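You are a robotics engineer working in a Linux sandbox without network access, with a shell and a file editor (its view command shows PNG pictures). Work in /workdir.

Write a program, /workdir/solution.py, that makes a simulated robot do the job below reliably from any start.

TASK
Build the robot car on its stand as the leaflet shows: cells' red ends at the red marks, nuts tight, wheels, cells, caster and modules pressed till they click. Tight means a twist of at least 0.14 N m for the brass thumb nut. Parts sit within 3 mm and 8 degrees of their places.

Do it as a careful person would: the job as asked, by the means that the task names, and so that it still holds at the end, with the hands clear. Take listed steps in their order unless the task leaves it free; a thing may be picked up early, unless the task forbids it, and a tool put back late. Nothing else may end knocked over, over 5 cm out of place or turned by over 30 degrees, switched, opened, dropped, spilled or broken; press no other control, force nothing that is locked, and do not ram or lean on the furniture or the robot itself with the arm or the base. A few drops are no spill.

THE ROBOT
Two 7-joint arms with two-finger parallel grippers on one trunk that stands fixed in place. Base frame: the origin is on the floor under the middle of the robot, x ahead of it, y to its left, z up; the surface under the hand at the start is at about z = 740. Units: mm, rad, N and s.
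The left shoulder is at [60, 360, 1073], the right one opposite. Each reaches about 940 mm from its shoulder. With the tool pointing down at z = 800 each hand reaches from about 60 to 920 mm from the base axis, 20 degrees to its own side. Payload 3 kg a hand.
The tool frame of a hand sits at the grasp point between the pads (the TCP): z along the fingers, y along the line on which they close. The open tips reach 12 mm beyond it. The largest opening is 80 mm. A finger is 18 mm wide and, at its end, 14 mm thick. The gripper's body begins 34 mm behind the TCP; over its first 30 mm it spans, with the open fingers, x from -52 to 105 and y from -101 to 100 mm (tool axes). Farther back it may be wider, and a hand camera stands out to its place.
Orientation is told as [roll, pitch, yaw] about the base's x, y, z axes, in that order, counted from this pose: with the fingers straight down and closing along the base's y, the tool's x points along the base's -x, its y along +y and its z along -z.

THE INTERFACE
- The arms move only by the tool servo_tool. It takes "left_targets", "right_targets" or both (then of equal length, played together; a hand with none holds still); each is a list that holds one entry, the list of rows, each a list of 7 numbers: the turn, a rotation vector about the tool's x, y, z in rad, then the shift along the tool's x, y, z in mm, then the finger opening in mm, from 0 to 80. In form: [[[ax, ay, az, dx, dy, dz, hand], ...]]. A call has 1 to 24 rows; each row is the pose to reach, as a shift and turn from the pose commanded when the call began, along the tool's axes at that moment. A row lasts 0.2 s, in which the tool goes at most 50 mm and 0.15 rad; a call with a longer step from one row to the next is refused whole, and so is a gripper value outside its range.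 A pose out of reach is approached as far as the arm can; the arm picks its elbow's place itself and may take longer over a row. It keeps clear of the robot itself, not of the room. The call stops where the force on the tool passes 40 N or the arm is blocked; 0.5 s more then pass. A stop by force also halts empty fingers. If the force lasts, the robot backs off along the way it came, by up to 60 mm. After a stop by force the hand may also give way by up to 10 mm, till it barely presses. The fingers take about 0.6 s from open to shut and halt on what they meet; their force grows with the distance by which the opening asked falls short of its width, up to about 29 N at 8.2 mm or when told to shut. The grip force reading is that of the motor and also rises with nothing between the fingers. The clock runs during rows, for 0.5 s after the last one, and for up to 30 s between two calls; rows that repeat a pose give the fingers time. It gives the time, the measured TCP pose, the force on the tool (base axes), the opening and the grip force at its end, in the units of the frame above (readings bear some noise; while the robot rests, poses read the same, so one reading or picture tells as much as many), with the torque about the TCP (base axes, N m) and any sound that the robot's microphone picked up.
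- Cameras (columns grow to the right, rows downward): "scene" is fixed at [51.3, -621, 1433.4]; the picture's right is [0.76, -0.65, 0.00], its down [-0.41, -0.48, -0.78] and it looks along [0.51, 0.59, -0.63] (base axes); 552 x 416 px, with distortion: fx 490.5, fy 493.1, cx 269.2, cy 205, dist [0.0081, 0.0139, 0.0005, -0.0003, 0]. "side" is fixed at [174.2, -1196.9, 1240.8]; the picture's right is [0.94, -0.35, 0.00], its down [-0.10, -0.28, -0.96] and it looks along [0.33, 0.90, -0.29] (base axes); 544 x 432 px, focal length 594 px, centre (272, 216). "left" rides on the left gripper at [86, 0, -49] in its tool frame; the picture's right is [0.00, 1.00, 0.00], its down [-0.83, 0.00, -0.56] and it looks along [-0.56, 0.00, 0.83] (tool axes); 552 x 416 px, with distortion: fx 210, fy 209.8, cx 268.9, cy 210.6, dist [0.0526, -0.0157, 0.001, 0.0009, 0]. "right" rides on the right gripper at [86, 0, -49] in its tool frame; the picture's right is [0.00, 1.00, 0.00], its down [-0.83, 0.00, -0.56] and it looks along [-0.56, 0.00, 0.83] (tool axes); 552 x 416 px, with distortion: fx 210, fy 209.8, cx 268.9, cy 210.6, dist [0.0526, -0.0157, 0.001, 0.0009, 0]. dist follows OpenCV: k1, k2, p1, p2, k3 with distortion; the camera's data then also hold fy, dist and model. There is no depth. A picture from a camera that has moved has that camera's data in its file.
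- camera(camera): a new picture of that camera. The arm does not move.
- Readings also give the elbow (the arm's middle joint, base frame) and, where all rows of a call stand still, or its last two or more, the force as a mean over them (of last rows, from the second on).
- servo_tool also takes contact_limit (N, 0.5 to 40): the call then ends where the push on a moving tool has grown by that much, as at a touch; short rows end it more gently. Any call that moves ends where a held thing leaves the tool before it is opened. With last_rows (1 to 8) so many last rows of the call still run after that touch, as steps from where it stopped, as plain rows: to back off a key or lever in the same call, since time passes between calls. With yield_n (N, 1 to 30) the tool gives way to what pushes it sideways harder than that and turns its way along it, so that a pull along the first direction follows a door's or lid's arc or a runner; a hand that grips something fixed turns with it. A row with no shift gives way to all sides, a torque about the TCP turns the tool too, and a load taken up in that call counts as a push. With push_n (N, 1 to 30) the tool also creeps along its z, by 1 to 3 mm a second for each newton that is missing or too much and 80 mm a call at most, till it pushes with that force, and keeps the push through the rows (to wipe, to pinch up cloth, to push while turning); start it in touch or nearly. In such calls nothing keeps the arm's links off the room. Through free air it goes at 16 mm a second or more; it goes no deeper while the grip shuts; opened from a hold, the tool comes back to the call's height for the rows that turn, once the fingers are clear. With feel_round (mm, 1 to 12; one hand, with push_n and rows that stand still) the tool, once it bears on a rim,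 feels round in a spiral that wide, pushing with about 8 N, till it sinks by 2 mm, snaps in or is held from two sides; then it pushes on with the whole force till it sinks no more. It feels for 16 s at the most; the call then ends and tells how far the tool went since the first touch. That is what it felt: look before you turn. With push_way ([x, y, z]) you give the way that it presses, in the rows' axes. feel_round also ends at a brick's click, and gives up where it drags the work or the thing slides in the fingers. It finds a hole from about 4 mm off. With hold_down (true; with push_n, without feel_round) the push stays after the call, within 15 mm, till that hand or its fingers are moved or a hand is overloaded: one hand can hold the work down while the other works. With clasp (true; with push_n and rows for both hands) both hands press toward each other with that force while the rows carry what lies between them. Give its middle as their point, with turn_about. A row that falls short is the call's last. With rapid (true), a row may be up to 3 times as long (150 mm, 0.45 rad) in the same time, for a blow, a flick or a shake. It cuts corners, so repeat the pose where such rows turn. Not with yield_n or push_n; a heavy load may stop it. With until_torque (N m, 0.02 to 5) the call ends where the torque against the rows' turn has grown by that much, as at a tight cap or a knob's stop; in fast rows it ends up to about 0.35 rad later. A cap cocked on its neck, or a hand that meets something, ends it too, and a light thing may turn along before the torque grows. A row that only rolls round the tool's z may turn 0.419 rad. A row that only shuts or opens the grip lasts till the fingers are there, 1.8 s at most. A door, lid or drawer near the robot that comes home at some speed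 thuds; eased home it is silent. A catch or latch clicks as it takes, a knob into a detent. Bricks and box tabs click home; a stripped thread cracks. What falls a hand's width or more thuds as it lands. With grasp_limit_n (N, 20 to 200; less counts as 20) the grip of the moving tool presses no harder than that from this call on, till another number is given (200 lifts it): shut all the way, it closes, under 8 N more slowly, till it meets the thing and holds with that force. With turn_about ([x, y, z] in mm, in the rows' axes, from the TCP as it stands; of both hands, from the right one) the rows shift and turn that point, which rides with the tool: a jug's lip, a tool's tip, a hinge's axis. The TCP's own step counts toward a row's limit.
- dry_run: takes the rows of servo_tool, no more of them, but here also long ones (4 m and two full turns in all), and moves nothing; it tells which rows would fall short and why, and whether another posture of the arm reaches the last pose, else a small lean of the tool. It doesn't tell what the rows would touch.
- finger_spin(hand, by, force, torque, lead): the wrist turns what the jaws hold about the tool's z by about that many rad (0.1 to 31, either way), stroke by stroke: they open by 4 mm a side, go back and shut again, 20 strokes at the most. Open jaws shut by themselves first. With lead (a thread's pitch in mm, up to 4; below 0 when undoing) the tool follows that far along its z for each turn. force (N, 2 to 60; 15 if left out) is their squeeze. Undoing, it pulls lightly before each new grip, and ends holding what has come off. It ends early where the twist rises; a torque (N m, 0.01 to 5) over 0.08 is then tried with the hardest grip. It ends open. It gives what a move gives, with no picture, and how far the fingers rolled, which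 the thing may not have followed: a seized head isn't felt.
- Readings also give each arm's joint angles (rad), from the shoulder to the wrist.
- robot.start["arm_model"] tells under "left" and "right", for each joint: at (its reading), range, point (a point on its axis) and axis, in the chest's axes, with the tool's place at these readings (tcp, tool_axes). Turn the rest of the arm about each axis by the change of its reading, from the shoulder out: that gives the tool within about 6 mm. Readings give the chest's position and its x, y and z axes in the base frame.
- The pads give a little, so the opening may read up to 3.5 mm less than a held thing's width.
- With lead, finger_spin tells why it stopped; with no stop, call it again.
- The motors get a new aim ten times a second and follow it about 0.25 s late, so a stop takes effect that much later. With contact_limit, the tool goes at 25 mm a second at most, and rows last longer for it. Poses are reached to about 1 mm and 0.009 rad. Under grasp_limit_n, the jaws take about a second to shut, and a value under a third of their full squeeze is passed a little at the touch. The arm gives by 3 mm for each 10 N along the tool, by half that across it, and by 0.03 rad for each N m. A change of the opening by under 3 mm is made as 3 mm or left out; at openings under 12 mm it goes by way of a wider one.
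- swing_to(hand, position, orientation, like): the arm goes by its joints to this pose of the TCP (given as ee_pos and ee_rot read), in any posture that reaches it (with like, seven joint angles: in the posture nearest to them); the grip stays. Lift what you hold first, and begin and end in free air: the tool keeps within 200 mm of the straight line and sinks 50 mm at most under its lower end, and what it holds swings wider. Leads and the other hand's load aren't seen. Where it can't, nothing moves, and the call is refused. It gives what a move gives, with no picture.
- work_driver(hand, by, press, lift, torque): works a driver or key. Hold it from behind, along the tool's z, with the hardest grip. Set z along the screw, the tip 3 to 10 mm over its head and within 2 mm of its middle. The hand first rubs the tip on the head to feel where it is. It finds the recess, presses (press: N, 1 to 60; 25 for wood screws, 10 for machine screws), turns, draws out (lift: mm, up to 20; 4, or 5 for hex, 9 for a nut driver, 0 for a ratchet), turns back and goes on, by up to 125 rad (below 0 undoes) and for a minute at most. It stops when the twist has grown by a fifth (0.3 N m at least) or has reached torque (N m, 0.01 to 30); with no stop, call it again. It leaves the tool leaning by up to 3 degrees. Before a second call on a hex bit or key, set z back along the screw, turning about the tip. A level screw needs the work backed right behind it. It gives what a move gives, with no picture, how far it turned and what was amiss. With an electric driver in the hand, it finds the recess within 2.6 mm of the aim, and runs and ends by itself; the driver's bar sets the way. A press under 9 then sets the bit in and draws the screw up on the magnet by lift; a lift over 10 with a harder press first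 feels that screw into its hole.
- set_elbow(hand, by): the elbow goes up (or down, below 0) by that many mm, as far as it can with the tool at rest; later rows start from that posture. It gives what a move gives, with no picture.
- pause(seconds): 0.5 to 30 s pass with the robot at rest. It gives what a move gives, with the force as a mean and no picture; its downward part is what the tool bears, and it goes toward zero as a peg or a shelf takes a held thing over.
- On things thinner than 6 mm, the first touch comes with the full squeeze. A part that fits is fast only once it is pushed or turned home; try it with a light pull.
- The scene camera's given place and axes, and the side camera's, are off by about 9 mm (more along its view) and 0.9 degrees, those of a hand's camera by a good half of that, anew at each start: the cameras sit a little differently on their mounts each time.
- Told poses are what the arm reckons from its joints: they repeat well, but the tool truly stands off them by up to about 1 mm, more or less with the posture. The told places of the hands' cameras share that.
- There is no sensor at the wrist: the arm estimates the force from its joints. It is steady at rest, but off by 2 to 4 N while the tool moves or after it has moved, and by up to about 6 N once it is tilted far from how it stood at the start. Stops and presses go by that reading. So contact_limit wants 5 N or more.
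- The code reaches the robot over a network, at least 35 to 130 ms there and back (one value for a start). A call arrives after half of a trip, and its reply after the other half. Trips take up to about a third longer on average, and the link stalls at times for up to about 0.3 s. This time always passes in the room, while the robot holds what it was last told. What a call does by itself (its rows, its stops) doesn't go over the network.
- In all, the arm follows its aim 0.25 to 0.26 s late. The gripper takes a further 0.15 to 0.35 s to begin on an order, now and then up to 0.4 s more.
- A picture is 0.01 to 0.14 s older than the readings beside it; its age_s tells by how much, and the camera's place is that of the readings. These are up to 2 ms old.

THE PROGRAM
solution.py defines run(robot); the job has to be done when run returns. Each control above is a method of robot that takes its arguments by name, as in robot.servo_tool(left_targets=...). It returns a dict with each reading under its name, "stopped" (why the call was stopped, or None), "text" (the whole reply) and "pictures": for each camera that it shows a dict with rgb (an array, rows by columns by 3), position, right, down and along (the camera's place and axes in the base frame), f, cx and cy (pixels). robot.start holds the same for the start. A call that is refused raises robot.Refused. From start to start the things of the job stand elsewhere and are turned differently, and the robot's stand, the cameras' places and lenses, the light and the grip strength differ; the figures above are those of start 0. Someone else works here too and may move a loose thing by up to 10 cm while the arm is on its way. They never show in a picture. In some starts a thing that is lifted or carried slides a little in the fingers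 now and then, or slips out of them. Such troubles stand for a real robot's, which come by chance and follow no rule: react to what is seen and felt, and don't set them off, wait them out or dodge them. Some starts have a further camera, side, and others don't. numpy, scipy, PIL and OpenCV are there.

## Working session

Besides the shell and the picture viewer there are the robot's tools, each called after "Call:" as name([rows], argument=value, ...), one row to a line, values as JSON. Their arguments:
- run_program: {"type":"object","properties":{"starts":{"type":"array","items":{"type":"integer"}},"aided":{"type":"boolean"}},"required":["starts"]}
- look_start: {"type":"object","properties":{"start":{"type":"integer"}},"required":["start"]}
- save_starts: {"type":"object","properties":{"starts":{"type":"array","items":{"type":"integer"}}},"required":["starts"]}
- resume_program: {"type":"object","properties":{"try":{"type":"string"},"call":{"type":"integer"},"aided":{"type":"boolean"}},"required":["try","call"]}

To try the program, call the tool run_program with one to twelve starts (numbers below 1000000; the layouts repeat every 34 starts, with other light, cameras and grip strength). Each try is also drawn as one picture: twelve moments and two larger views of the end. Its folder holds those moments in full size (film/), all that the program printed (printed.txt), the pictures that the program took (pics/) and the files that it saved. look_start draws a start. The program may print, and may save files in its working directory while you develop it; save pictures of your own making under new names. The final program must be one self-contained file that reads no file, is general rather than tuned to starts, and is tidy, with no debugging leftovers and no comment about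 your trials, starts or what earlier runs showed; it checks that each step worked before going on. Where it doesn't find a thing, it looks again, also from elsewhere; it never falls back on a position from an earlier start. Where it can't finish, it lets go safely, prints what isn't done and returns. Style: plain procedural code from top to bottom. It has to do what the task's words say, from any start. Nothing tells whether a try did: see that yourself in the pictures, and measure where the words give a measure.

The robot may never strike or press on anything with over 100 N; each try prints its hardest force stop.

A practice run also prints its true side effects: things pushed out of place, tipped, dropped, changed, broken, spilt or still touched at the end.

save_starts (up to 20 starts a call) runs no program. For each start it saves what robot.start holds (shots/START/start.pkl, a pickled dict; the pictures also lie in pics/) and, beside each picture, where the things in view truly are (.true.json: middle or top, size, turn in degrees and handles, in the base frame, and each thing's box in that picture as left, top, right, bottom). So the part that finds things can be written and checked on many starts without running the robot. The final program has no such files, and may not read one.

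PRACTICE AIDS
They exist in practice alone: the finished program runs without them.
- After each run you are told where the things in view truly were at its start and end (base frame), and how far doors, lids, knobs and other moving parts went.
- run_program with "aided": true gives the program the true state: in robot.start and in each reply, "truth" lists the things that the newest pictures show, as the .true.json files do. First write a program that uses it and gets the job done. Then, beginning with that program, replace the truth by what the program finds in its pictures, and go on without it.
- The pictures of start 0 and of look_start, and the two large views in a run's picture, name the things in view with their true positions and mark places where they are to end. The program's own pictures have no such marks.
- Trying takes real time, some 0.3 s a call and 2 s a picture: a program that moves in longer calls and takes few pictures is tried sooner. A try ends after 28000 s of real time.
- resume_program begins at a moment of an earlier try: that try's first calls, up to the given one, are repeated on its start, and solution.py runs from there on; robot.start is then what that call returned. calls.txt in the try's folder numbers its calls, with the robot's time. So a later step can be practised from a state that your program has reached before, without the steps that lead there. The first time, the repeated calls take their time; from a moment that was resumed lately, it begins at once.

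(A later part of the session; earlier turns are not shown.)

```bash
cd /workdir; cat runs/030_start84/log.txt | cut -c1-200 | sed -n 150,420p
```

```text
342   press 17 (0.6 -0.4 -0.6) (-0.7 -0.2 16.5) 0.00
343   press 21 (0.6 -0.4 -0.7) (-0.8 -0.6 21.6) 0.00
344   eased (-0.3 0.5 -0.1) (-1.2 -0.8 1.6)
345   rub (3.2 -0.2 5.0) (-2.2 0.4 9.5)
346   rub (-0.3 0.8 5.4) (4.5 -0.7 8.9)
347   rub (0.2 0.3 5.2) (-2.5 -0.2 9.1)
348   press 5 (0.0 0.1 0.2) (-0.3 -2.1 4.8) 0.00
349   press 9 (0.6 0.0 -0.1) (-1.1 0.0 10.1) 0.00
350   press 13 (0.7 -0.1 -0.1) (-2.3 0.8 12.9) 0.00
351   press 17 (0.7 -0.2 -0.2) (-0.3 0.7 16.6) 0.00
352   press 21 (0.7 -0.2 -0.3) (0.1 0.0 20.7) 0.00
353   eased (-0.8 0.7 0.6) (-0.7 -1.6 1.2)
353 pressed 5.80
364 change 0.98 [783.3 -6.3 780.2 | 24.3 6.5 -1.9]
364 show 33
370 near 0.99
370 PLAN set left  lean 16>23 w 17.8 cost 6 (783.1 -6.1 780.5) (466.1 15.1 749.0)
377 near 0.95
377 found [0.4 -0.3 -0.6 | 0.0 -0.3 -0.3]
379 there 0.73 1.00
379 hover [0.5 -0.4 -0.4 | 0.0 -0.1 -0.5]
379 show 34
382 down [0.4 -0.2 -0.1 | 0.0 0.2 -0.2] (-0.8 -0.2 1.5)
383 shut 16.60 17.80 [0.4 -0.2 -0.2 | 0.0 0.3 -0.2] (-0.6 -0.1 1.8)
385 first 0.54 [0.3 -0.2 0.1 | 0.2 -0.1 0.4]
385 show 35
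391 load 0.66 px 1.15 [1.6 0.1 -0.8 | -0.1 -0.5 -0.4] tight [0.0 0.1 0.1 | 0.0 -0.6 0.1]
393 set (0.0 -0.2 13.5) (-2.0 0.5 0.8)
397 laid [466.1 15.0 762.4 | -0.3 -0.3 150.3]
397 find cell 0.82
397 rests [464.8 15.9 762.5 | -13.2 -6.3 150.4] loose True
397 show 36
397 PLAN fit right  lean 1>-7 w 17.8 cost 9 (464.8 15.9 762.5) (783.6 -6.9 775.7)
406 base 0.38 [-0.9 -0.7 -0.6 | 0.1 0.1 -1.0] (775.5 -20.1 765.7)
413 find cell 0.85
413 found [-3.6 -0.7 -2.6 | -0.0 9.5 -0.9]
413 show 37
413 SETBACK it lies otherwise than thought
413 PLAN fit right  lean 11>-7 w 17.8 cost 9 (468.6 14.6 760.5) (783.0 -7.7 775.1)
420 base 0.37 [-0.5 -0.5 -1.2 | 0.0 0.1 -0.1] (774.9 -20.7 764.5)
427 find cell 0.88
427 found [1.0 0.9 0.2 | -0.0 -2.0 1.3]
429 there 0.71 1.00
429 hover [1.1 0.1 0.8 | -0.0 -2.1 1.0]
429 show 38
432 down [0.5 0.1 0.0 | -0.0 0.3 0.3] (1.2 -0.2 -0.5)
433 shut 17.00 17.80 [0.5 0.1 -0.1 | -0.0 0.3 0.3] (1.2 -0.1 -0.4)
435 first 0.61 [-0.4 0.1 -0.8 | -0.0 1.6 0.0]
435 show 39
439 load 0.64 px 0.89 [-0.6 -0.1 0.0 | -0.0 0.6 0.1] tight [-0.0 -0.2 -0.5 | -0.0 1.3 0.3]
439 show 40
441 base 0.34 [0.3 0.1 1.1 | 0.1 -0.0 0.3] (775.2 -20.6 765.7)
441 show 41
444 aim [-0.2 -0.6 0.5 | -0.1 0.0 0.0] (-1.9 0.5 -1.2)
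445 in (0.1 0.1 7.9) (-1.3 1.8 3.3)
454 touch (0.8 0.2 8.7) (0.9 1.0 0.6)
455   press 5 (0.8 0.4 -0.3) (1.0 1.6 4.5) 0.00
456   press 9 (0.7 0.3 -0.4) (1.1 1.6 9.8) 0.00
457   press 13 (0.7 0.5 -0.5) (1.1 0.1 12.6) 0.00
458   press 17 (0.8 0.5 -0.6) (0.8 1.7 16.6) 0.00
459   press 21 (0.8 0.5 -0.7) (1.9 2.1 20.5) 0.00
460   eased (-0.6 -0.5 -0.3) (0.8 0.7 1.4)
461   rub (3.3 0.8 8.0) (-1.7 0.7 8.5)
462   rub (-0.2 -0.1 8.6) (4.8 0.1 8.4)
463   rub (0.7 0.7 8.4) (-1.2 0.1 9.5)
464   press 5 (0.0 0.0 0.0) (0.7 1.2 5.1) 0.00
465   press 9 (0.1 0.1 0.0) (-1.3 0.2 9.4) 0.00
466   press 13 (0.4 0.3 -0.1) (-1.9 -0.3 12.6) 0.00
467   press 17 (0.4 0.5 -0.2) (-2.3 -0.3 17.0) 0.00
468   press 21 (0.4 0.5 -0.3) (-1.3 0.4 20.5) 0.00
469   eased (-1.6 -0.8 0.1) (0.3 1.4 1.1)
469 pressed 8.45
481 change 0.69 [782.7 -8.8 782.4 | -20.9 8.0 -0.2]
481 show 42
487 touch (0.9 0.5 8.4) (-1.3 0.0 0.6)
488   press 5 (-0.3 0.5 0.0) (-0.3 0.1 4.9) 0.00
489   press 9 (-0.2 0.5 -0.1) (-2.1 1.0 8.1) 0.00
490   press 13 (0.4 0.6 -0.3) (-3.7 0.1 12.7) 0.00
491   press 17 (0.6 0.7 -0.4) (-3.9 0.0 18.0) 0.00
492   press 21 (0.9 0.8 -0.5) (-3.2 0.7 20.7) 0.00
493   eased (-1.1 -0.6 0.1) (-0.5 0.3 1.4)
494   rub (3.3 1.0 8.2) (-4.4 -0.6 9.4)
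495   rub (-0.7 -0.0 8.4) (2.2 0.3 9.1)
496   rub (0.6 0.7 8.4) (-1.1 0.1 7.9)
497   press 5 (0.0 0.0 0.1) (0.0 0.9 4.6) 0.00
498   press 9 (0.0 0.1 0.0) (-1.7 0.0 9.2) 0.00
499   press 13 (0.4 0.3 0.0) (-0.4 0.7 11.4) 0.00
500   press 17 (0.5 0.4 -0.2) (-2.6 -0.4 16.3) 0.00
501   press 21 (0.5 0.5 -0.3) (-3.5 0.9 20.0) 0.00
502   eased (-1.1 -1.1 0.1) (-0.5 0.6 1.1)
502 pressed 8.45
511 change 0.70 [782.8 -8.6 782.4 | -9.9 7.8 -1.1]
511 show 43
517 near 0.99
517 PLAN set left  lean -13>-21 w 17.8 cost 6 (783.0 -8.8 780.9) (465.0 15.3 749.0)
528 near 1.04
528 found [-0.1 -0.4 0.9 | -0.0 0.8 -0.0]
530 there 0.99 0.99
530 hover [-0.1 -0.3 0.9 | -0.0 -0.2 0.1]
530 show 44
533 down [-0.1 0.3 -0.6 | -0.1 0.3 -0.2] (-1.4 -0.2 0.7)
534 shut 16.80 17.80 [-0.1 0.3 -0.6 | -0.1 0.2 -0.2] (-1.2 -0.3 0.8)
536 first 0.43 [-3.0 -0.3 1.3 | 0.0 -1.1 -0.0]
536 show 45
541 load 0.50 px 0.99 [-1.0 0.2 1.2 | 0.3 -2.3 -0.6] tight [-0.0 -0.1 -0.0 | 0.2 0.3 -0.4]
543 set (-0.0 -0.5 13.8) (-0.7 0.0 0.4)
547 laid [465.0 14.7 762.7 | -0.3 0.5 120.2]
547 find cell 0.70
547 rests [463.2 15.6 763.1 | -13.7 -1.8 118.4] loose True
547 show 46
547 PLAN fit right  lean -2>7 w 17.8 cost 9 (463.2 15.6 763.1) (782.7 -8.2 775.1)
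556 base 0.20 [-0.5 0.0 -0.1 | 0.1 -0.2 -0.5] (774.7 -20.5 765.6)
563 find cell 0.86
563 found [-0.3 -1.2 -0.1 | -0.0 -0.6 1.3]
565 there 0.86 1.00
565 hover [-0.4 -1.1 -0.9 | -0.0 1.3 1.3]
565 show 47
568 down [0.3 0.1 -0.1 | -0.3 0.3 -0.0] (0.1 0.0 -0.6)
569 shut 17.00 17.80 [0.3 -0.0 -0.1 | -0.3 0.4 0.0] (0.3 0.2 -0.8)
571 first 0.64 [0.2 -0.2 -0.6 | 0.0 -0.6 0.4]
571 show 48
575 load 0.57 px 3.34 [0.7 0.1 1.3 | -0.0 3.0 -0.3] tight [0.7 -0.0 0.8 | 0.0 2.3 0.1]
575 show 49
577 ASKEW 0.25 (-1.8 -1.9)
577 base 0.20 [-0.3 -0.0 2.1 | 1.7 -1.7 0.5] (774.4 -20.6 767.6)
577 show 50
580 aim [-0.7 -0.2 -0.3 | -0.2 -0.0 0.1] (5.8 1.4 0.3)
581 in (0.9 -0.4 6.8) (9.2 1.2 3.0)
590 touch (0.4 1.0 6.0) (-0.3 0.2 1.7)
591   press 5 (0.3 0.3 0.0) (-1.1 -0.3 4.8) 0.00
592   press 9 (0.4 0.3 -0.1) (-1.6 -0.4 10.1) 0.00
593   press 13 (0.4 0.4 -0.2) (0.0 0.6 12.5) 0.00
594   press 17 (0.6 0.5 -0.3) (-1.8 -0.2 17.0) 0.00
595   press 21 (0.7 0.5 -0.4) (-1.0 0.2 20.8) 0.00
596   eased (-0.4 -0.6 0.7) (-0.2 0.3 0.8)
597   rub (2.7 1.3 5.5) (-1.3 0.7 8.8)
598   rub (-0.1 0.4 5.6) (4.4 -0.9 8.9)
599   rub (0.5 1.1 5.6) (-0.3 -0.6 8.6)
600   press 5 (-0.1 -0.1 0.1) (0.9 0.2 5.5) 0.00
601   press 9 (-0.1 -0.1 0.0) (-1.2 -0.9 10.2) 0.00
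602   press 13 (0.2 0.1 -0.1) (-2.0 -1.3 13.0) 0.00
603   press 17 (0.6 0.7 -0.3) (-1.8 -1.0 17.0) 0.00
604   press 21 (0.8 0.8 -0.4) (-1.1 -0.4 20.9) 0.00
605   eased (-0.8 -1.0 1.0) (0.2 -0.1 1.4)
605 pressed 6.61
614 change 0.53 [784.3 -10.5 782.6 | -47.2 4.3 -2.9]
614 show 51
620 find cell 0.50
620 among 0.95
620 show 52
626 touch (0.6 0.9 5.7) (-1.1 0.5 1.1)
627   press 5 (0.5 0.4 -0.1) (-2.1 0.1 4.4) 0.00
628   press 9 (0.5 0.6 -0.2) (-1.5 0.3 8.2) 0.00
629   press 13 (0.4 0.7 -0.3) (-0.6 0.8 12.1) 0.00
630   press 17 (0.5 0.6 -0.4) (-1.7 2.2 17.4) 0.00
631   press 21 (0.7 0.6 -0.5) (-4.1 0.8 21.9) 0.00
632   eased (-0.4 -0.2 -0.1) (-0.9 0.3 1.1)
633   rub (3.2 1.5 5.3) (-2.8 1.7 8.8)
634   rub (0.0 0.6 5.7) (5.3 1.0 9.4)
635   rub (1.0 1.2 5.4) (-1.8 0.3 8.6)
636   press 5 (0.1 0.0 0.1) (-0.3 1.1 5.5) 0.00
637   press 9 (0.2 0.1 0.0) (-2.2 0.2 9.8) 0.00
638   press 13 (0.3 0.2 0.0) (-1.8 0.6 14.1) 0.00
639   press 17 (0.5 0.3 -0.1) (-2.9 -0.1 16.9) 0.00
640   press 21 (0.7 0.5 0.0) (-2.5 0.6 20.9) 0.00
641   eased (-0.7 -1.1 0.2) (-0.2 1.0 1.1)
641 pressed 5.61
643 === end t=1191 cpu=233 real=1768
646 END t=1197 cpu=233 real=1775
```

```bash
cd /workdir; cat src/i_job.py
```

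```text
# ---------------------------------------------------------------- taking and putting down

def grip_on(thing, plan):
    """The tool's pose for a planned grip on a part as it is now seen. A grip askew has no room to spare, and keeps its planned turn."""
    tool = thing["pose"] @ plan["grip"]
    return frame(tool[:3, 3], (plan["pose"] @ plan["grip"])[:3, :3]) if plan["askew"] else tool


def take_aim(world, thing, plan):
    """Brings the open hand over a part and measures where that lies. Gives the pose in which to grip it."""
    arm, kind = plan["arm"], thing["kind"]
    set_fingers(world, arm, plan["width"] + 24)
    swing(world, arm, plan["above"])
    views = two_views(world, arm, middle_at(thing))
    if not spot_again(world, thing, views, 25 + 0.6 * radius_of(kind)):
        show(views, thing, [])
        raise Surprise("it is not where it was")
    lean = 3 if may_lean(thing) else 0.4
    thing["pose"] = same_twin(kind, refine(world, thing, views, (2, 2, 0.6, lean, lean, 4))[0], plan["pose"])
    log("found", inverse(plan["pose"]) @ thing["pose"])
    tool = grip_on(thing, plan)
    if gap_between(kind, thing["pose"], plan["pose"]) > 8 or not has_room(world, arm, tool, plan["opening"], cloud_without(world, thing)):
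        show(views, thing, [])
        raise Surprise("it lies otherwise than thought")
    arm["order"] = plan["opening"]
    glide(world, arm, frame(22 * way_off(tool)) @ tool)
    views.append(look(world, arm))
    if is_gone(world, thing, views[-1]):
        show(views, thing, [])
        thing.update(state="lost", sure=False)
        raise Surprise("it has been moved")
    thing["pose"] = same_twin(kind, refine(world, thing, views, (1, 1, 0.4, lean, lean, 2), (1.2, 1, 1))[0], plan["pose"])
    log("hover", inverse(plan["pose"]) @ thing["pose"])
    show(views, thing, neighbours(world, thing))
    return grip_on(thing, plan)


def pick(world, thing, plan):
    """Takes a part up, and notes how it looks in the hand."""
    arm = plan["arm"]
    goal = take_aim(world, thing, plan)
    glide(world, arm, frame(16 * way_off(goal)) @ goal)
    if not glide(world, arm, frame(4 * way_off(goal)) @ goal, pace=3, contact_limit=7):
        glide(world, arm, goal, pace=1, contact_limit=7)
    log("down", inverse(goal) @ arm["tool"], arm["force"])
    if (arm["tool"] - goal)[2, 3] > 2:
        raise Setback("the fingers met something")
    off, out = inverse(arm["tool"]) @ goal, way_out(world, thing)
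    set_fingers(world, arm, 0)
    log("shut", arm["opening"], plan["width"], inverse(goal) @ arm["tool"], arm["force"])
    if not narrowest(thing["kind"], plan) - 3.5 < arm["opening"] < (plan["opening"] - 2 if plan["askew"] else plan["width"] + 1.5):
        set_fingers(world, arm, plan["opening"])
        raise Setback("the fingers did not take it as planned")
    gripped = frame(off[:3, 3] * (1, 0, 1), turn_of(off) * (0, 1, 0)) @ inverse(plan["grip"])
    thing.update({"state": "held", "in hand": gripped, "gripped": gripped, "plan": plan, "taken at": arm["tool"],
                  "clicks": world["clicks"], "tight": False, "tries": 0})
    arm["load"] = thing
    lift(world, arm, 4, pace=4)
    view = look(world, arm)
    thing["first seen"], thing["first agreement"] = in_hand(arm, view, gripped)
    log("first", thing["first agreement"], rel(thing["kind"], thing["first seen"], gripped))
    show_load([view], arm)
    if out.any() and has_room(world, arm, frame(out) @ arm["tool"], arm["opening"], cloud_without(world, thing)):
        goal = frame(out) @ goal
        glide(world, arm, shift(z=4) @ goal, pace=4)
    glide(world, arm, risen(world, goal, RISE), pace=15)


def let_go(world, arm, opening):
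    thing, arm["load"] = arm["load"], None
    thing.update(pose=arm["tool"] @ thing["in hand"], state="loose")
    set_fingers(world, arm, opening)


def lay_down(world, arm, goal):
    """Lowers the held part till it rests, lets it go and sees how it came to lie."""
    thing = arm["load"]
    glide(world, arm, shift(z=14) @ goal)
    glide(world, arm, shift(z=-0.3) @ goal, pace=1.5, contact_limit=5)
    log("set", (arm["tool"] - goal)[:3, 3], arm["force"])
    let_go(world, arm, thing["plan"]["opening"])
    lift(world, arm, 20, pace=8)
    glide(world, arm, risen(world, goal, RISE))
    thing["pose"] = settled(world, thing["kind"], thing["pose"])
    views = [look(world, arm)]
    log("laid", thing["pose"])
    spot_again(world, thing, views, 40)
    log("rests", thing["pose"], thing["state"], thing["sure"])
    show(views, thing, [])


def set_down(world, thing, plan):
    """Takes the held part to its free spot."""
    arm = plan["arm"]
    swing(world, arm, plan["over"])
    if not plan["askew"]:
        locate_load(arm, look(world, arm))
    goal = plan["goal"] @ inverse(thing["in hand"])
    if not has_room(world, arm, goal, plan["opening"], cloud_without(world, thing)):
        goal = plan["goal"] @ plan["grip"]
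    thing["spots"].append(goal[:2, 3])
    lay_down(world, arm, goal)


def sweep_aside(world, thing, plan):
    """Pushes a part along the table with the back of one finger."""
    arm, sweep = plan["arm"], plan["sweep"]
    start = take_aim(world, thing, plan)
    glide(world, arm, start, pace=2, contact_limit=7)
    if (arm["tool"] - start)[2, 3] > 3:
        raise Setback("the finger met something")
    glide(world, arm, frame(sweep) @ arm["tool"], pace=3, contact_limit=7)
    share = (arm["tool"] - start)[:3, 3] @ sweep / (sweep @ sweep)
    log("swept", share, (arm["tool"] - start)[:3, 3], arm["force"])
    thing.update(pose=frame(share * (plan["goal"] - plan["pose"])[:3, 3]) @ thing["pose"], sure=False)
    end = frame((share - 0.06) * sweep) @ start
    glide(world, arm, shift(z=20) @ end, pace=8)
    glide(world, arm, risen(world, end, RISE))
    if share < 0.5:
        raise Setback("it would not slide")


def rise_clear(world, arm):
    """Lifts a hand that stands low, till it is above the things."""
    height = TABLE + 85 - arm["tool"][2, 3] + 45 * (length((arm["tool"] - world["car"]["pose"])[:2, 3]) < 130)
    if height > 5:
        glide(world, arm, risen(world, arm["tool"], height), pace=5, contact_limit=15)


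def recover(world):
    """After a setback: lifts the hands clear, and puts what they hold back where it came from."""
    for arm in world["arms"].values():
        for _ in range(3):
            try:
                rise_clear(world, arm)
                if arm["load"]:
                    swing(world, arm, arm["load"]["plan"]["above"])
                    lay_down(world, arm, arm["load"]["taken at"])
                break
            except Setback as setback:
                log("SETBACK in recover", setback)
                continue
        else:
            raise Failure("the hand can't be freed")


# ---------------------------------------------------------------- fitting

SPOTS = sorted(itertools.product((0, 1.7, -1.7), repeat=2), key=lambda spot: abs(spot[0]) + 1.1 * abs(spot[1]))


def has_clicked(world, thing):
    return world["clicks"] > thing["clicks"]


def short_of(arm, goal, way):
    return (goal - arm["tool"])[:3, 3] @ way


def push(world, arm, way, force, aside=np.zeros(3), **options):
    turn = arm["tool"][:3, :3]
    rows = [[0, 0, 0, *(min(k / 3, 1) * aside @ turn), arm["order"]] for k in range(1, 8)]
    return play(world, arm, rows, push_n=force, push_way=(way @ turn).tolist(), **options)


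def press(world, arm, thing, way, most=30):
    """Pushes harder by steps till the part clicks, making up for the arm's give to the side; then eases off."""
    start, aside = arm["tool"][:3, 3], np.zeros(3)
    for force in (5, 9, 13, 17, 21, 25, 30):
        drift = start - arm["tool"][:3, 3]
        if has_clicked(world, thing) or force > most or drift @ way < -12 or length(np.cross(drift, way)) > 3:
            break
        more = np.clip(aside + drift - way * (drift @ way), -2, 2) - aside
        push(world, arm, way, force, more)
        aside += more
        log("  press", force, arm["tool"][:3, 3] - start, arm["force"], arm["opening"])
    push(world, arm, way, 1, -0.7 * aside)
    log("  eased", arm["tool"][:3, 3] - start, arm["force"])


def reseat_car(world):
    """Draws the car back by its studs when it has come to sit on a post of its stand, so that it drops between the posts."""
    car, stand, cloud = world["car"]["pose"], settled(world, "chassis", np.median(world["seated"], 0)), cloud_without(world, None)
    for stud in (50 * X, -50 * X):
        move = (carry(stand, stud) - carry(car, stud) + 30 * car[:3, 2]) * (1, 1, 0)
        tools = [hand_pose(carry(car, stud + 39 * Z), closing, Z, lean) for closing in (Y, -Y) for lean in UPRIGHT[0]]
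        opening = GRIPS["nut"][1] + 12
        arm, above, tool = either_hand(world, tools, opening, cloud, np.array([4 * abs(tool[2, 0]) for tool in tools]))
        set_fingers(world, arm, opening)
        swing(world, arm, above)
        glide(world, arm, shift(z=20) @ tool)
        if glide(world, arm, tool, pace=2, contact_limit=7):
            lift(world, arm, 2)
        set_fingers(world, arm, 0)
        glide(world, arm, frame(move) @ arm["tool"], pace=0.7, contact_limit=7)
        log("shove", move, (arm["tool"] - tool)[:3, 3], arm["force"], arm["opening"])
        set_fingers(world, arm, opening)
        lift(world, arm, RISE)
    move_car(world, stand @ inverse(car))


def check_seated(world):
    """Puts the car right if it was last seen askew."""
    if length(world["car"]["pose"][:2, 2]) > 0.018 and world["nudges"] < 4:
        world["nudges"] += 1
        reseat_car(world)
        raise Surprise("the car sat askew on its stand")


def measure_seat(world, thing, step, plan):
    """Looks at a part's seat while the hand is still empty."""
    arm = plan["arm"]
    set_fingers(world, arm, 80)
    swing(world, arm, plan["over"])
    views = two_views(world, arm, seat_of(step)[:3, 3])
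    locate_host(world, step["host"], views)
    check_seated(world)
    thing["seen before"] = arm, plan["over"], views, seat_of(step)


def line_up(world, thing, step, plan, views):
    """Holds a part just short of its seat. Gives the hand's pose with the part at home."""
    arm, host, way = plan["arm"], step["host"], step["way"]
    view = look(world, arm)
    locate_load(arm, view)
    show_load([view], arm)
    for back in (5, 2):
        goal = host["pose"] @ plan["seat"] @ inverse(thing["in hand"])
        room = has_room(world, arm, frame(-way * (step["short"] + 0.5)) @ goal, plan["width"] + 2, cloud_without(world, thing))
        if not room or angle_between(thing["kind"], thing["in hand"], thing["gripped"]) > 22:
            raise Setback("it has slid in the fingers")
        near = frame(-way * (step["depth"] + back)) @ goal
        if back == 2:
            settle(world, arm, near)
            log("aim", inverse(near) @ arm["tool"], arm["force"])
            return goal
        if way[2] == 0 and arm["tool"][2, 3] > near[2, 3] + 35:
            glide(world, arm, shift(z=35) @ near)
        glide(world, arm, near, pace=20)
        if thing["kind"] != "deck":
            views = views + [look(world, arm)]
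            locate_host(world, host, views)
            show(views, host, neighbours(world, host))


def find_entry(world, thing, step, arm, goal, rim):
    """Moves the held part toward its seat till it bears. If that is on the rim, it tries all round, and stays where it went deepest."""
    way, shorts = step["way"], {}
    across = np.cross(way, arm["tool"][:3, 1])
    for spot in (*SPOTS, None):
        spot = spot or min(shorts, key=shorts.get)
        aim = frame(spot[0] * across + spot[1] * np.cross(way, across)) @ goal
        if shorts:
            glide(world, arm, frame(-2.5 * way) @ arm["tool"], pace=3)
            glide(world, arm, frame(-way * (max(shorts.values()) + 2)) @ aim, pace=3)
        glide(world, arm, frame(-way * step["short"]) @ aim, pace=1.5, contact_limit=6)
        log("peck" if shorts else "in", (arm["tool"] - goal)[:3, 3], arm["force"])
        shorts[spot] = short_of(arm, goal, way)
        if has_clicked(world, thing) or shorts[spot] < max(rim, shorts[0, 0] - 3):
            return


def slide_in(world, thing, step, arm, goal):
    """Moves the held part into its seat, feeling round if it lands on the rim. Tells whether it is in.

    A part that can be pressed home in the hand is pressed till it clicks.
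    """
    way, rim = step["way"], step["short"] + 2.7 if thing["kind"] in ("cell", "motor") else max(step["depth"] - 2, 3.2)
    find_entry(world, thing, step, arm, goal, rim)
    for again in (False, True):
        if not has_clicked(world, thing) and (again or short_of(arm, goal, way) > rim):
            push(world, arm, way, 10, feel_round=3)
            log("feel", (arm["tool"] - goal)[:3, 3], arm["force"])
        if length(np.cross((arm["tool"] - goal)[:3, 3], way)) > 6 and not has_clicked(world, thing):
            break
        entered = short_of(arm, goal, way) <= rim or has_clicked(world, thing)
        if entered and thing["kind"] == "deck" and short_of(arm, goal, way) > 1.5:
            press(world, arm, thing, way, 9)
        if thing["kind"] in ("cell", "motor", "deck", "nut"):
            return entered
        if entered or again:
            press(world, arm, thing, way)
        if has_clicked(world, thing):
            return True
    return False


def nut_grip(nut, closing, lean):
    """A tool pose on a nut, with the grasp point on its axis."""
    tool = hand_pose(nut[:3, 3], closing, Z, lean)
    return shift(*(nut - tool)[:2, 3], nut[2, 3] + GRIPS["nut"][3][0][1] - lowest_tip(tool, Z, 20)) @ tool


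def turn_by_strokes(world, arm, turn):
    """Turns a nut with the hand leaning, for a stud that the upright hand can't reach."""
    yaws = np.arange(70, -71, -5)
    tools = np.array([frame(arm["tool"][:3, 3]) @ spin(Z, yaw) @ frame(turn=arm["tool"][:3, :3]) for yaw in yaws])
    reached = solve_joints(arm, tools, np.tile(arm["joints"], (len(tools), 1)))[1] & (wrist_reach(arm, tools) < LONGEST - 4)
    if reached.sum() < 5:
        raise Setback("there is no room to turn it")
    first, last = tools[reached][[0, -1]]
    stroke = np.radians(np.ptp(yaws[reached]))
    log("strokes", np.degrees(stroke))
    for k in range(int(turn / stroke) + 1):
        sunk = [shift(z=-min(PITCH * count * stroke / (2 * np.pi), THREAD * turn / 39)) for count in (k, k + 1)]
        glide(world, arm, sunk[0] @ first)
        set_fingers(world, arm, 0)
        glide(world, arm, sunk[1] @ last)
        log("  stroke", k, (arm["tool"] - sunk[1] @ last)[:3, 3], arm["force"], arm["opening"])
        set_fingers(world, arm, GRIPS["nut"][1] + 8)
    glide(world, arm, sunk[1] @ tools[reached][reached.sum() // 2])


def screw_down(world, arm, thing):
    """Turns a nut that sits on its stud till the twist tells that it is tight. Tells whether it did."""
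    tools = [nut_grip(thing["pose"], arm["tool"][:3, 1] * (1, 1, 0) / length(arm["tool"][:2, 1]), lean) for lean in (0, 20, -20)]
    reach = wrist_reach(arm, np.array(tools))
    upright = reach[0] < LONGEST
    settle(world, arm, tools[0 if upright else reach.argmin()])
    for attempt in range(4):
        if upright:
            reply = order(world, "finger_spin", hand=arm["side"], by=31, force=15, torque=0.16, lead=PITCH)
            log("spin", reply["stopped"], reply["fingers rolled"], (arm["tool"] - tools[0])[:3, 3])
            if not reply["stopped"]:
                continue
        else:
            turn_by_strokes(world, arm, 4 if attempt else 42)
        reply = order(world, "finger_spin", hand=arm["side"], by=1 if upright else 0.3, force=30, torque=0.2)
        log("tighten", reply["stopped"], reply["fingers rolled"], (arm["tool"] - tools[0])[:3, 3])
        if "twist" in (reply["stopped"] or ""):
            return True
    return False


def put_in(world, thing, step, plan):
    """Takes the held part to its seat and leaves it there."""
    arm, kind, way, views = plan["arm"], thing["kind"], step["way"], thing["seen before"][2]
    swing(world, arm, plan["over"])
    for again in (False, True):
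        goal = line_up(world, thing, step, plan, views)
        if slide_in(world, thing, step, arm, goal):
            break
        glide(world, arm, frame(-way * (step["depth"] + 5)) @ goal, pace=3, contact_limit=15)
        if again:
            raise Setback("it would not go in")
        lift(world, arm, 45)
        if kind != "deck":
            views = two_views(world, arm, seat_of(step)[:3, 3])
    cloud = cloud_without(world, thing)
    free = [more for more in (8, 14, 20) if has_room(world, arm, arm["tool"], plan["width"] + more + 2, cloud)]
    let_go(world, arm, plan["width"] + (8 if kind == "nut" else max(free, default=4)))
    thing["tight"] = kind == "nut" and screw_down(world, arm, thing)
    thing["pose"] = seat_of(step)
    if way[2] == 0:
        glide(world, arm, frame(-way * (step["depth"] + 10)) @ arm["tool"], pace=8)
    lift(world, arm, 25, pace=8)
    lift(world, arm, 35)


def lies_in_seat(thing, step):
    """Whether a loose part stands in its seat, so that it only has to be pressed or screwed home."""
    kind, seat, way = thing["kind"], seat_of(step), step["way"]
    off = middle_at(thing) - carry(seat, middle_of(MODELS[kind]))
    return length(np.cross(off, way)) < 4.5 and -4 < -off @ way < step["depth"] + 2 and angle_between(kind, thing["pose"], seat) < 15


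def sits_home(world, thing, step):
    """Looks whether a part that gives no click sits in its seat."""
    arm, over = thing["seen before"][:2]
    set_fingers(world, arm, 80)
    swing(world, arm, over)
    views = two_views(world, arm, seat_of(step)[:3, 3])
    locate_host(world, step["host"], views)
    thing["pose"] = seat_of(step)
    pose, agreement = refine(world, thing, views, (2, 2, 3, 3, 3, 3), (2, 1.5, 1.2, 1, 1))
    log("check", agreement, inverse(thing["pose"]) @ pose, gap_between(thing["kind"], pose, thing["pose"]))
    show(views, dict(thing, pose=pose), neighbours(world, thing))
    return agreement > 0.58 and (pose - thing["pose"])[2, 3] < 1.4 and gap_between(thing["kind"], pose, thing["pose"]) < 3


def press_with_tips(world, thing, step, most):
    """Presses a part that lies loose in its seat with the shut fingertips. Tells how far short of home they stay."""
    arm, above, tool = plan_press(world, thing, step)
    way = step["way"]
    set_fingers(world, arm, 0)
    swing(world, arm, above)
    glide(world, arm, frame(20 * (Z - way)) @ tool)
    glide(world, arm, frame(-20 * way) @ tool, pace=5, contact_limit=10)
    glide(world, arm, tool, pace=2, contact_limit=6)
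    log("touch", (arm["tool"] - tool)[:3, 3], arm["force"])
    if short_of(arm, tool, way) < step["depth"] + 4:
        press(world, arm, thing, way, most)
        if thing["kind"] == "cell" and not has_clicked(world, thing):
            for along in (3, -6, 3):
                push(world, arm, way, 9, along * seat_of(step)[:3, 0])
                log("  rub", (arm["tool"] - tool)[:3, 3], arm["force"])
            press(world, arm, thing, way, most)
    left = short_of(arm, tool, way)
    log("pressed", left)
    glide(world, arm, frame(-20 * way) @ tool, pace=8)
    lift(world, arm, 40)
    return left


def screw_again(world, thing, step):
    """Takes a new hold on a nut that sits on its stud, and screws it down. Tells whether it is tight."""
    cloud, seat = cloud_without(world, thing), seat_of(step)
    options = [(*seat_options(world, step, arm, grip, cloud), arm) for arm in world["arms"].values() for grip, _ in fitting_grips(step)]
    cost, _, over, arm = min(options, key=lambda option: option[0])
    if cost == np.inf:
        return False
    set_fingers(world, arm, GRIPS["nut"][1] + 8)
    swing(world, arm, over)
    thing["pose"] = shift(z=np.clip((thing["pose"] - seat)[2, 3] + 1, 1, THREAD + 1)) @ seat
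    tight = screw_down(world, arm, thing)
    lift(world, arm, RISE, pace=8)
    return tight


def make_fast(world, thing, step):
    """Sees to it that a part that lies in its seat is home and fast there. Tells whether it is."""
    if thing["kind"] == "nut":
        return thing["tight"] or screw_again(world, thing, step)
    if thing["kind"] in ("motor", "deck"):
        return sits_home(world, thing, step) or abs(press_with_tips(world, thing, step, 13)) < 2.5
    if not has_clicked(world, thing):
        press_with_tips(world, thing, step, 21 if thing["kind"] == "cell" else 30)
    return has_clicked(world, thing)


# ---------------------------------------------------------------- the job

def move_part(world, thing, plan, step=None):
    """Carries a plan out. A grip that fails, or that brings one surprise after another, is shunned from then on."""
    log_plan(step, plan)
    try:
        if "sweep" in plan:
            sweep_aside(world, thing, plan)
        elif "seat" in plan:
            measure_seat(world, thing, step, plan)
            pick(world, thing, plan)
            put_in(world, thing, step, plan)
        else:
            pick(world, thing, plan)
            set_down(world, thing, plan)
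    except Setback as setback:
        thing["setbacks"] += 1
        if not isinstance(setback, Surprise) or thing["setbacks"] > 2:
            world["shunned"].append(plan["pose"] @ plan["grip"])
            thing["sure"] = False
        raise


def find_lost(world):
    for thing in list(world["things"]):
        if thing["state"] == "lost":
            hunt(world, thing)


def fetch(world, thing):
    """Moves a part to a free spot. Tells whether that could be done."""
    for _ in range(8):
        try:
            find_lost(world)
            make_sure(world, thing)
            plan = plan_fetch(world, thing)
            if plan is None:
                return False
            move_part(world, thing, plan)
            if "sweep" not in plan:
                return True
        except Setback as setback:
            log("SETBACK", setback)
            recover(world)
    return False


def make_room(world, thing):
    """Moves the nearest neighbour of a part out of the way. Tells whether there was one to move."""
    near = cKDTree(cloud_of([thing])[1:])
    others = [(near.query(cloud_of([other])[1::5])[0].min(), other) for other in world["things"]
              if other["state"] == "loose" and other is not thing]
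    return any(gap < 90 and fetch(world, other) for gap, other in sorted(others, key=lambda pair: pair[0]))


def do_step(world, step):
    """Fits one part, with all that has to be done for it first. Gives that part."""
    world["shunned"], doubted = [], False
    for _ in range(12):
        try:
            find_lost(world)
            thing = next_part(world, step)
            if lies_in_seat(thing, step) and "seen before" in thing and thing["tries"] < 2:
                thing["tries"] += 1
                if make_fast(world, thing, step):
                    thing.update(pose=seat_of(step), state="fitted")
                    del thing["seen before"]
                    return thing
                thing["state"] = "lost"
                continue
            if any([fetch(world, other) for other in in_the_way(world, step)]):
                continue
            make_sure(world, thing)
            if thing["kind"] == "motor":
                thing["home"] = seat_of(step)
            plan = plan_move(world, thing, step)
            if plan:
                move_part(world, thing, plan, step)
            elif not doubted:
                log("NO PLAN")
                thing["sure"], doubted = False, True
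            elif not make_room(world, thing):
                break
        except Setback as setback:
            log("SETBACK", setback)
            recover(world)
    raise Failure(f"the {step['name']} can't be fitted")


def prepare(world):
    """Finds all parts, and fetches those that the growing car would shut in."""
    for higher in (0, 50):
        if "car" not in world:
            survey(world, higher)
    if "car" not in world:
        raise Failure("the chassis can't be found")
    world["done"]["chassis"] = world["car"]
    find_lost(world)
    for thing in shut_in_later(world, leaflet_steps()):
        fetch(world, thing)


def look_over(world):
    """Sees to it that the finished car sits properly on its stand."""
    for _ in range(4):
        try:
            views = look_at(world, carry(world["car"]["pose"], (-24, 0, POST)), 190, lambda way: 12 * (1 - way @ X))
            locate_host(world, world["done"]["deck"], views)
            show(views, world["car"], neighbours(world, world["car"]))
            return check_seated(world)
        except Setback as setback:
            log("SETBACK", setback)
            recover(world)
    raise Failure("the car sits askew on its stand")


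def stand_clear(world):
    """Lets go of what a hand may still hold, where it comes to bear, and parks the arms."""
    for arm in world["arms"].values():
        try:
            if arm["load"]:
                glide(world, arm, shift(z=TABLE + 13 - arm["tool"][2, 3]) @ arm["tool"], pace=5, contact_limit=6)
                let_go(world, arm, arm["opening"] + 8)
                lift(world, arm, RISE, pace=8)
            if not is_parked(arm):
                swing(world, arm, arm["parked"])
        except Setback as setback:
            print(f"The {arm['side']} arm stays where it is: {setback}.")


def run(robot):
    world = {"robot": robot, "arms": {side: arm_from(robot.start, side) for side in ("left", "right")},
             "things": [], "done": {}, "shunned": [], "clicks": 0, "nudges": 0}
    note(world, robot.start)
    try:
        prepare(world)
        for step in leaflet_steps():
            world["done"][step["name"]] = do_step(world, dict(step, host=world["done"][step["host"]]))
        look_over(world)
        print("The car is built.")
    except (Failure, Setback) as failure:
        missing = [step["name"] for step in leaflet_steps() if step["name"] not in world["done"]]
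        print(f"Stopped: {failure}. Parts not fitted: {', '.join(missing) or 'none'}.")
    stand_clear(world)
```

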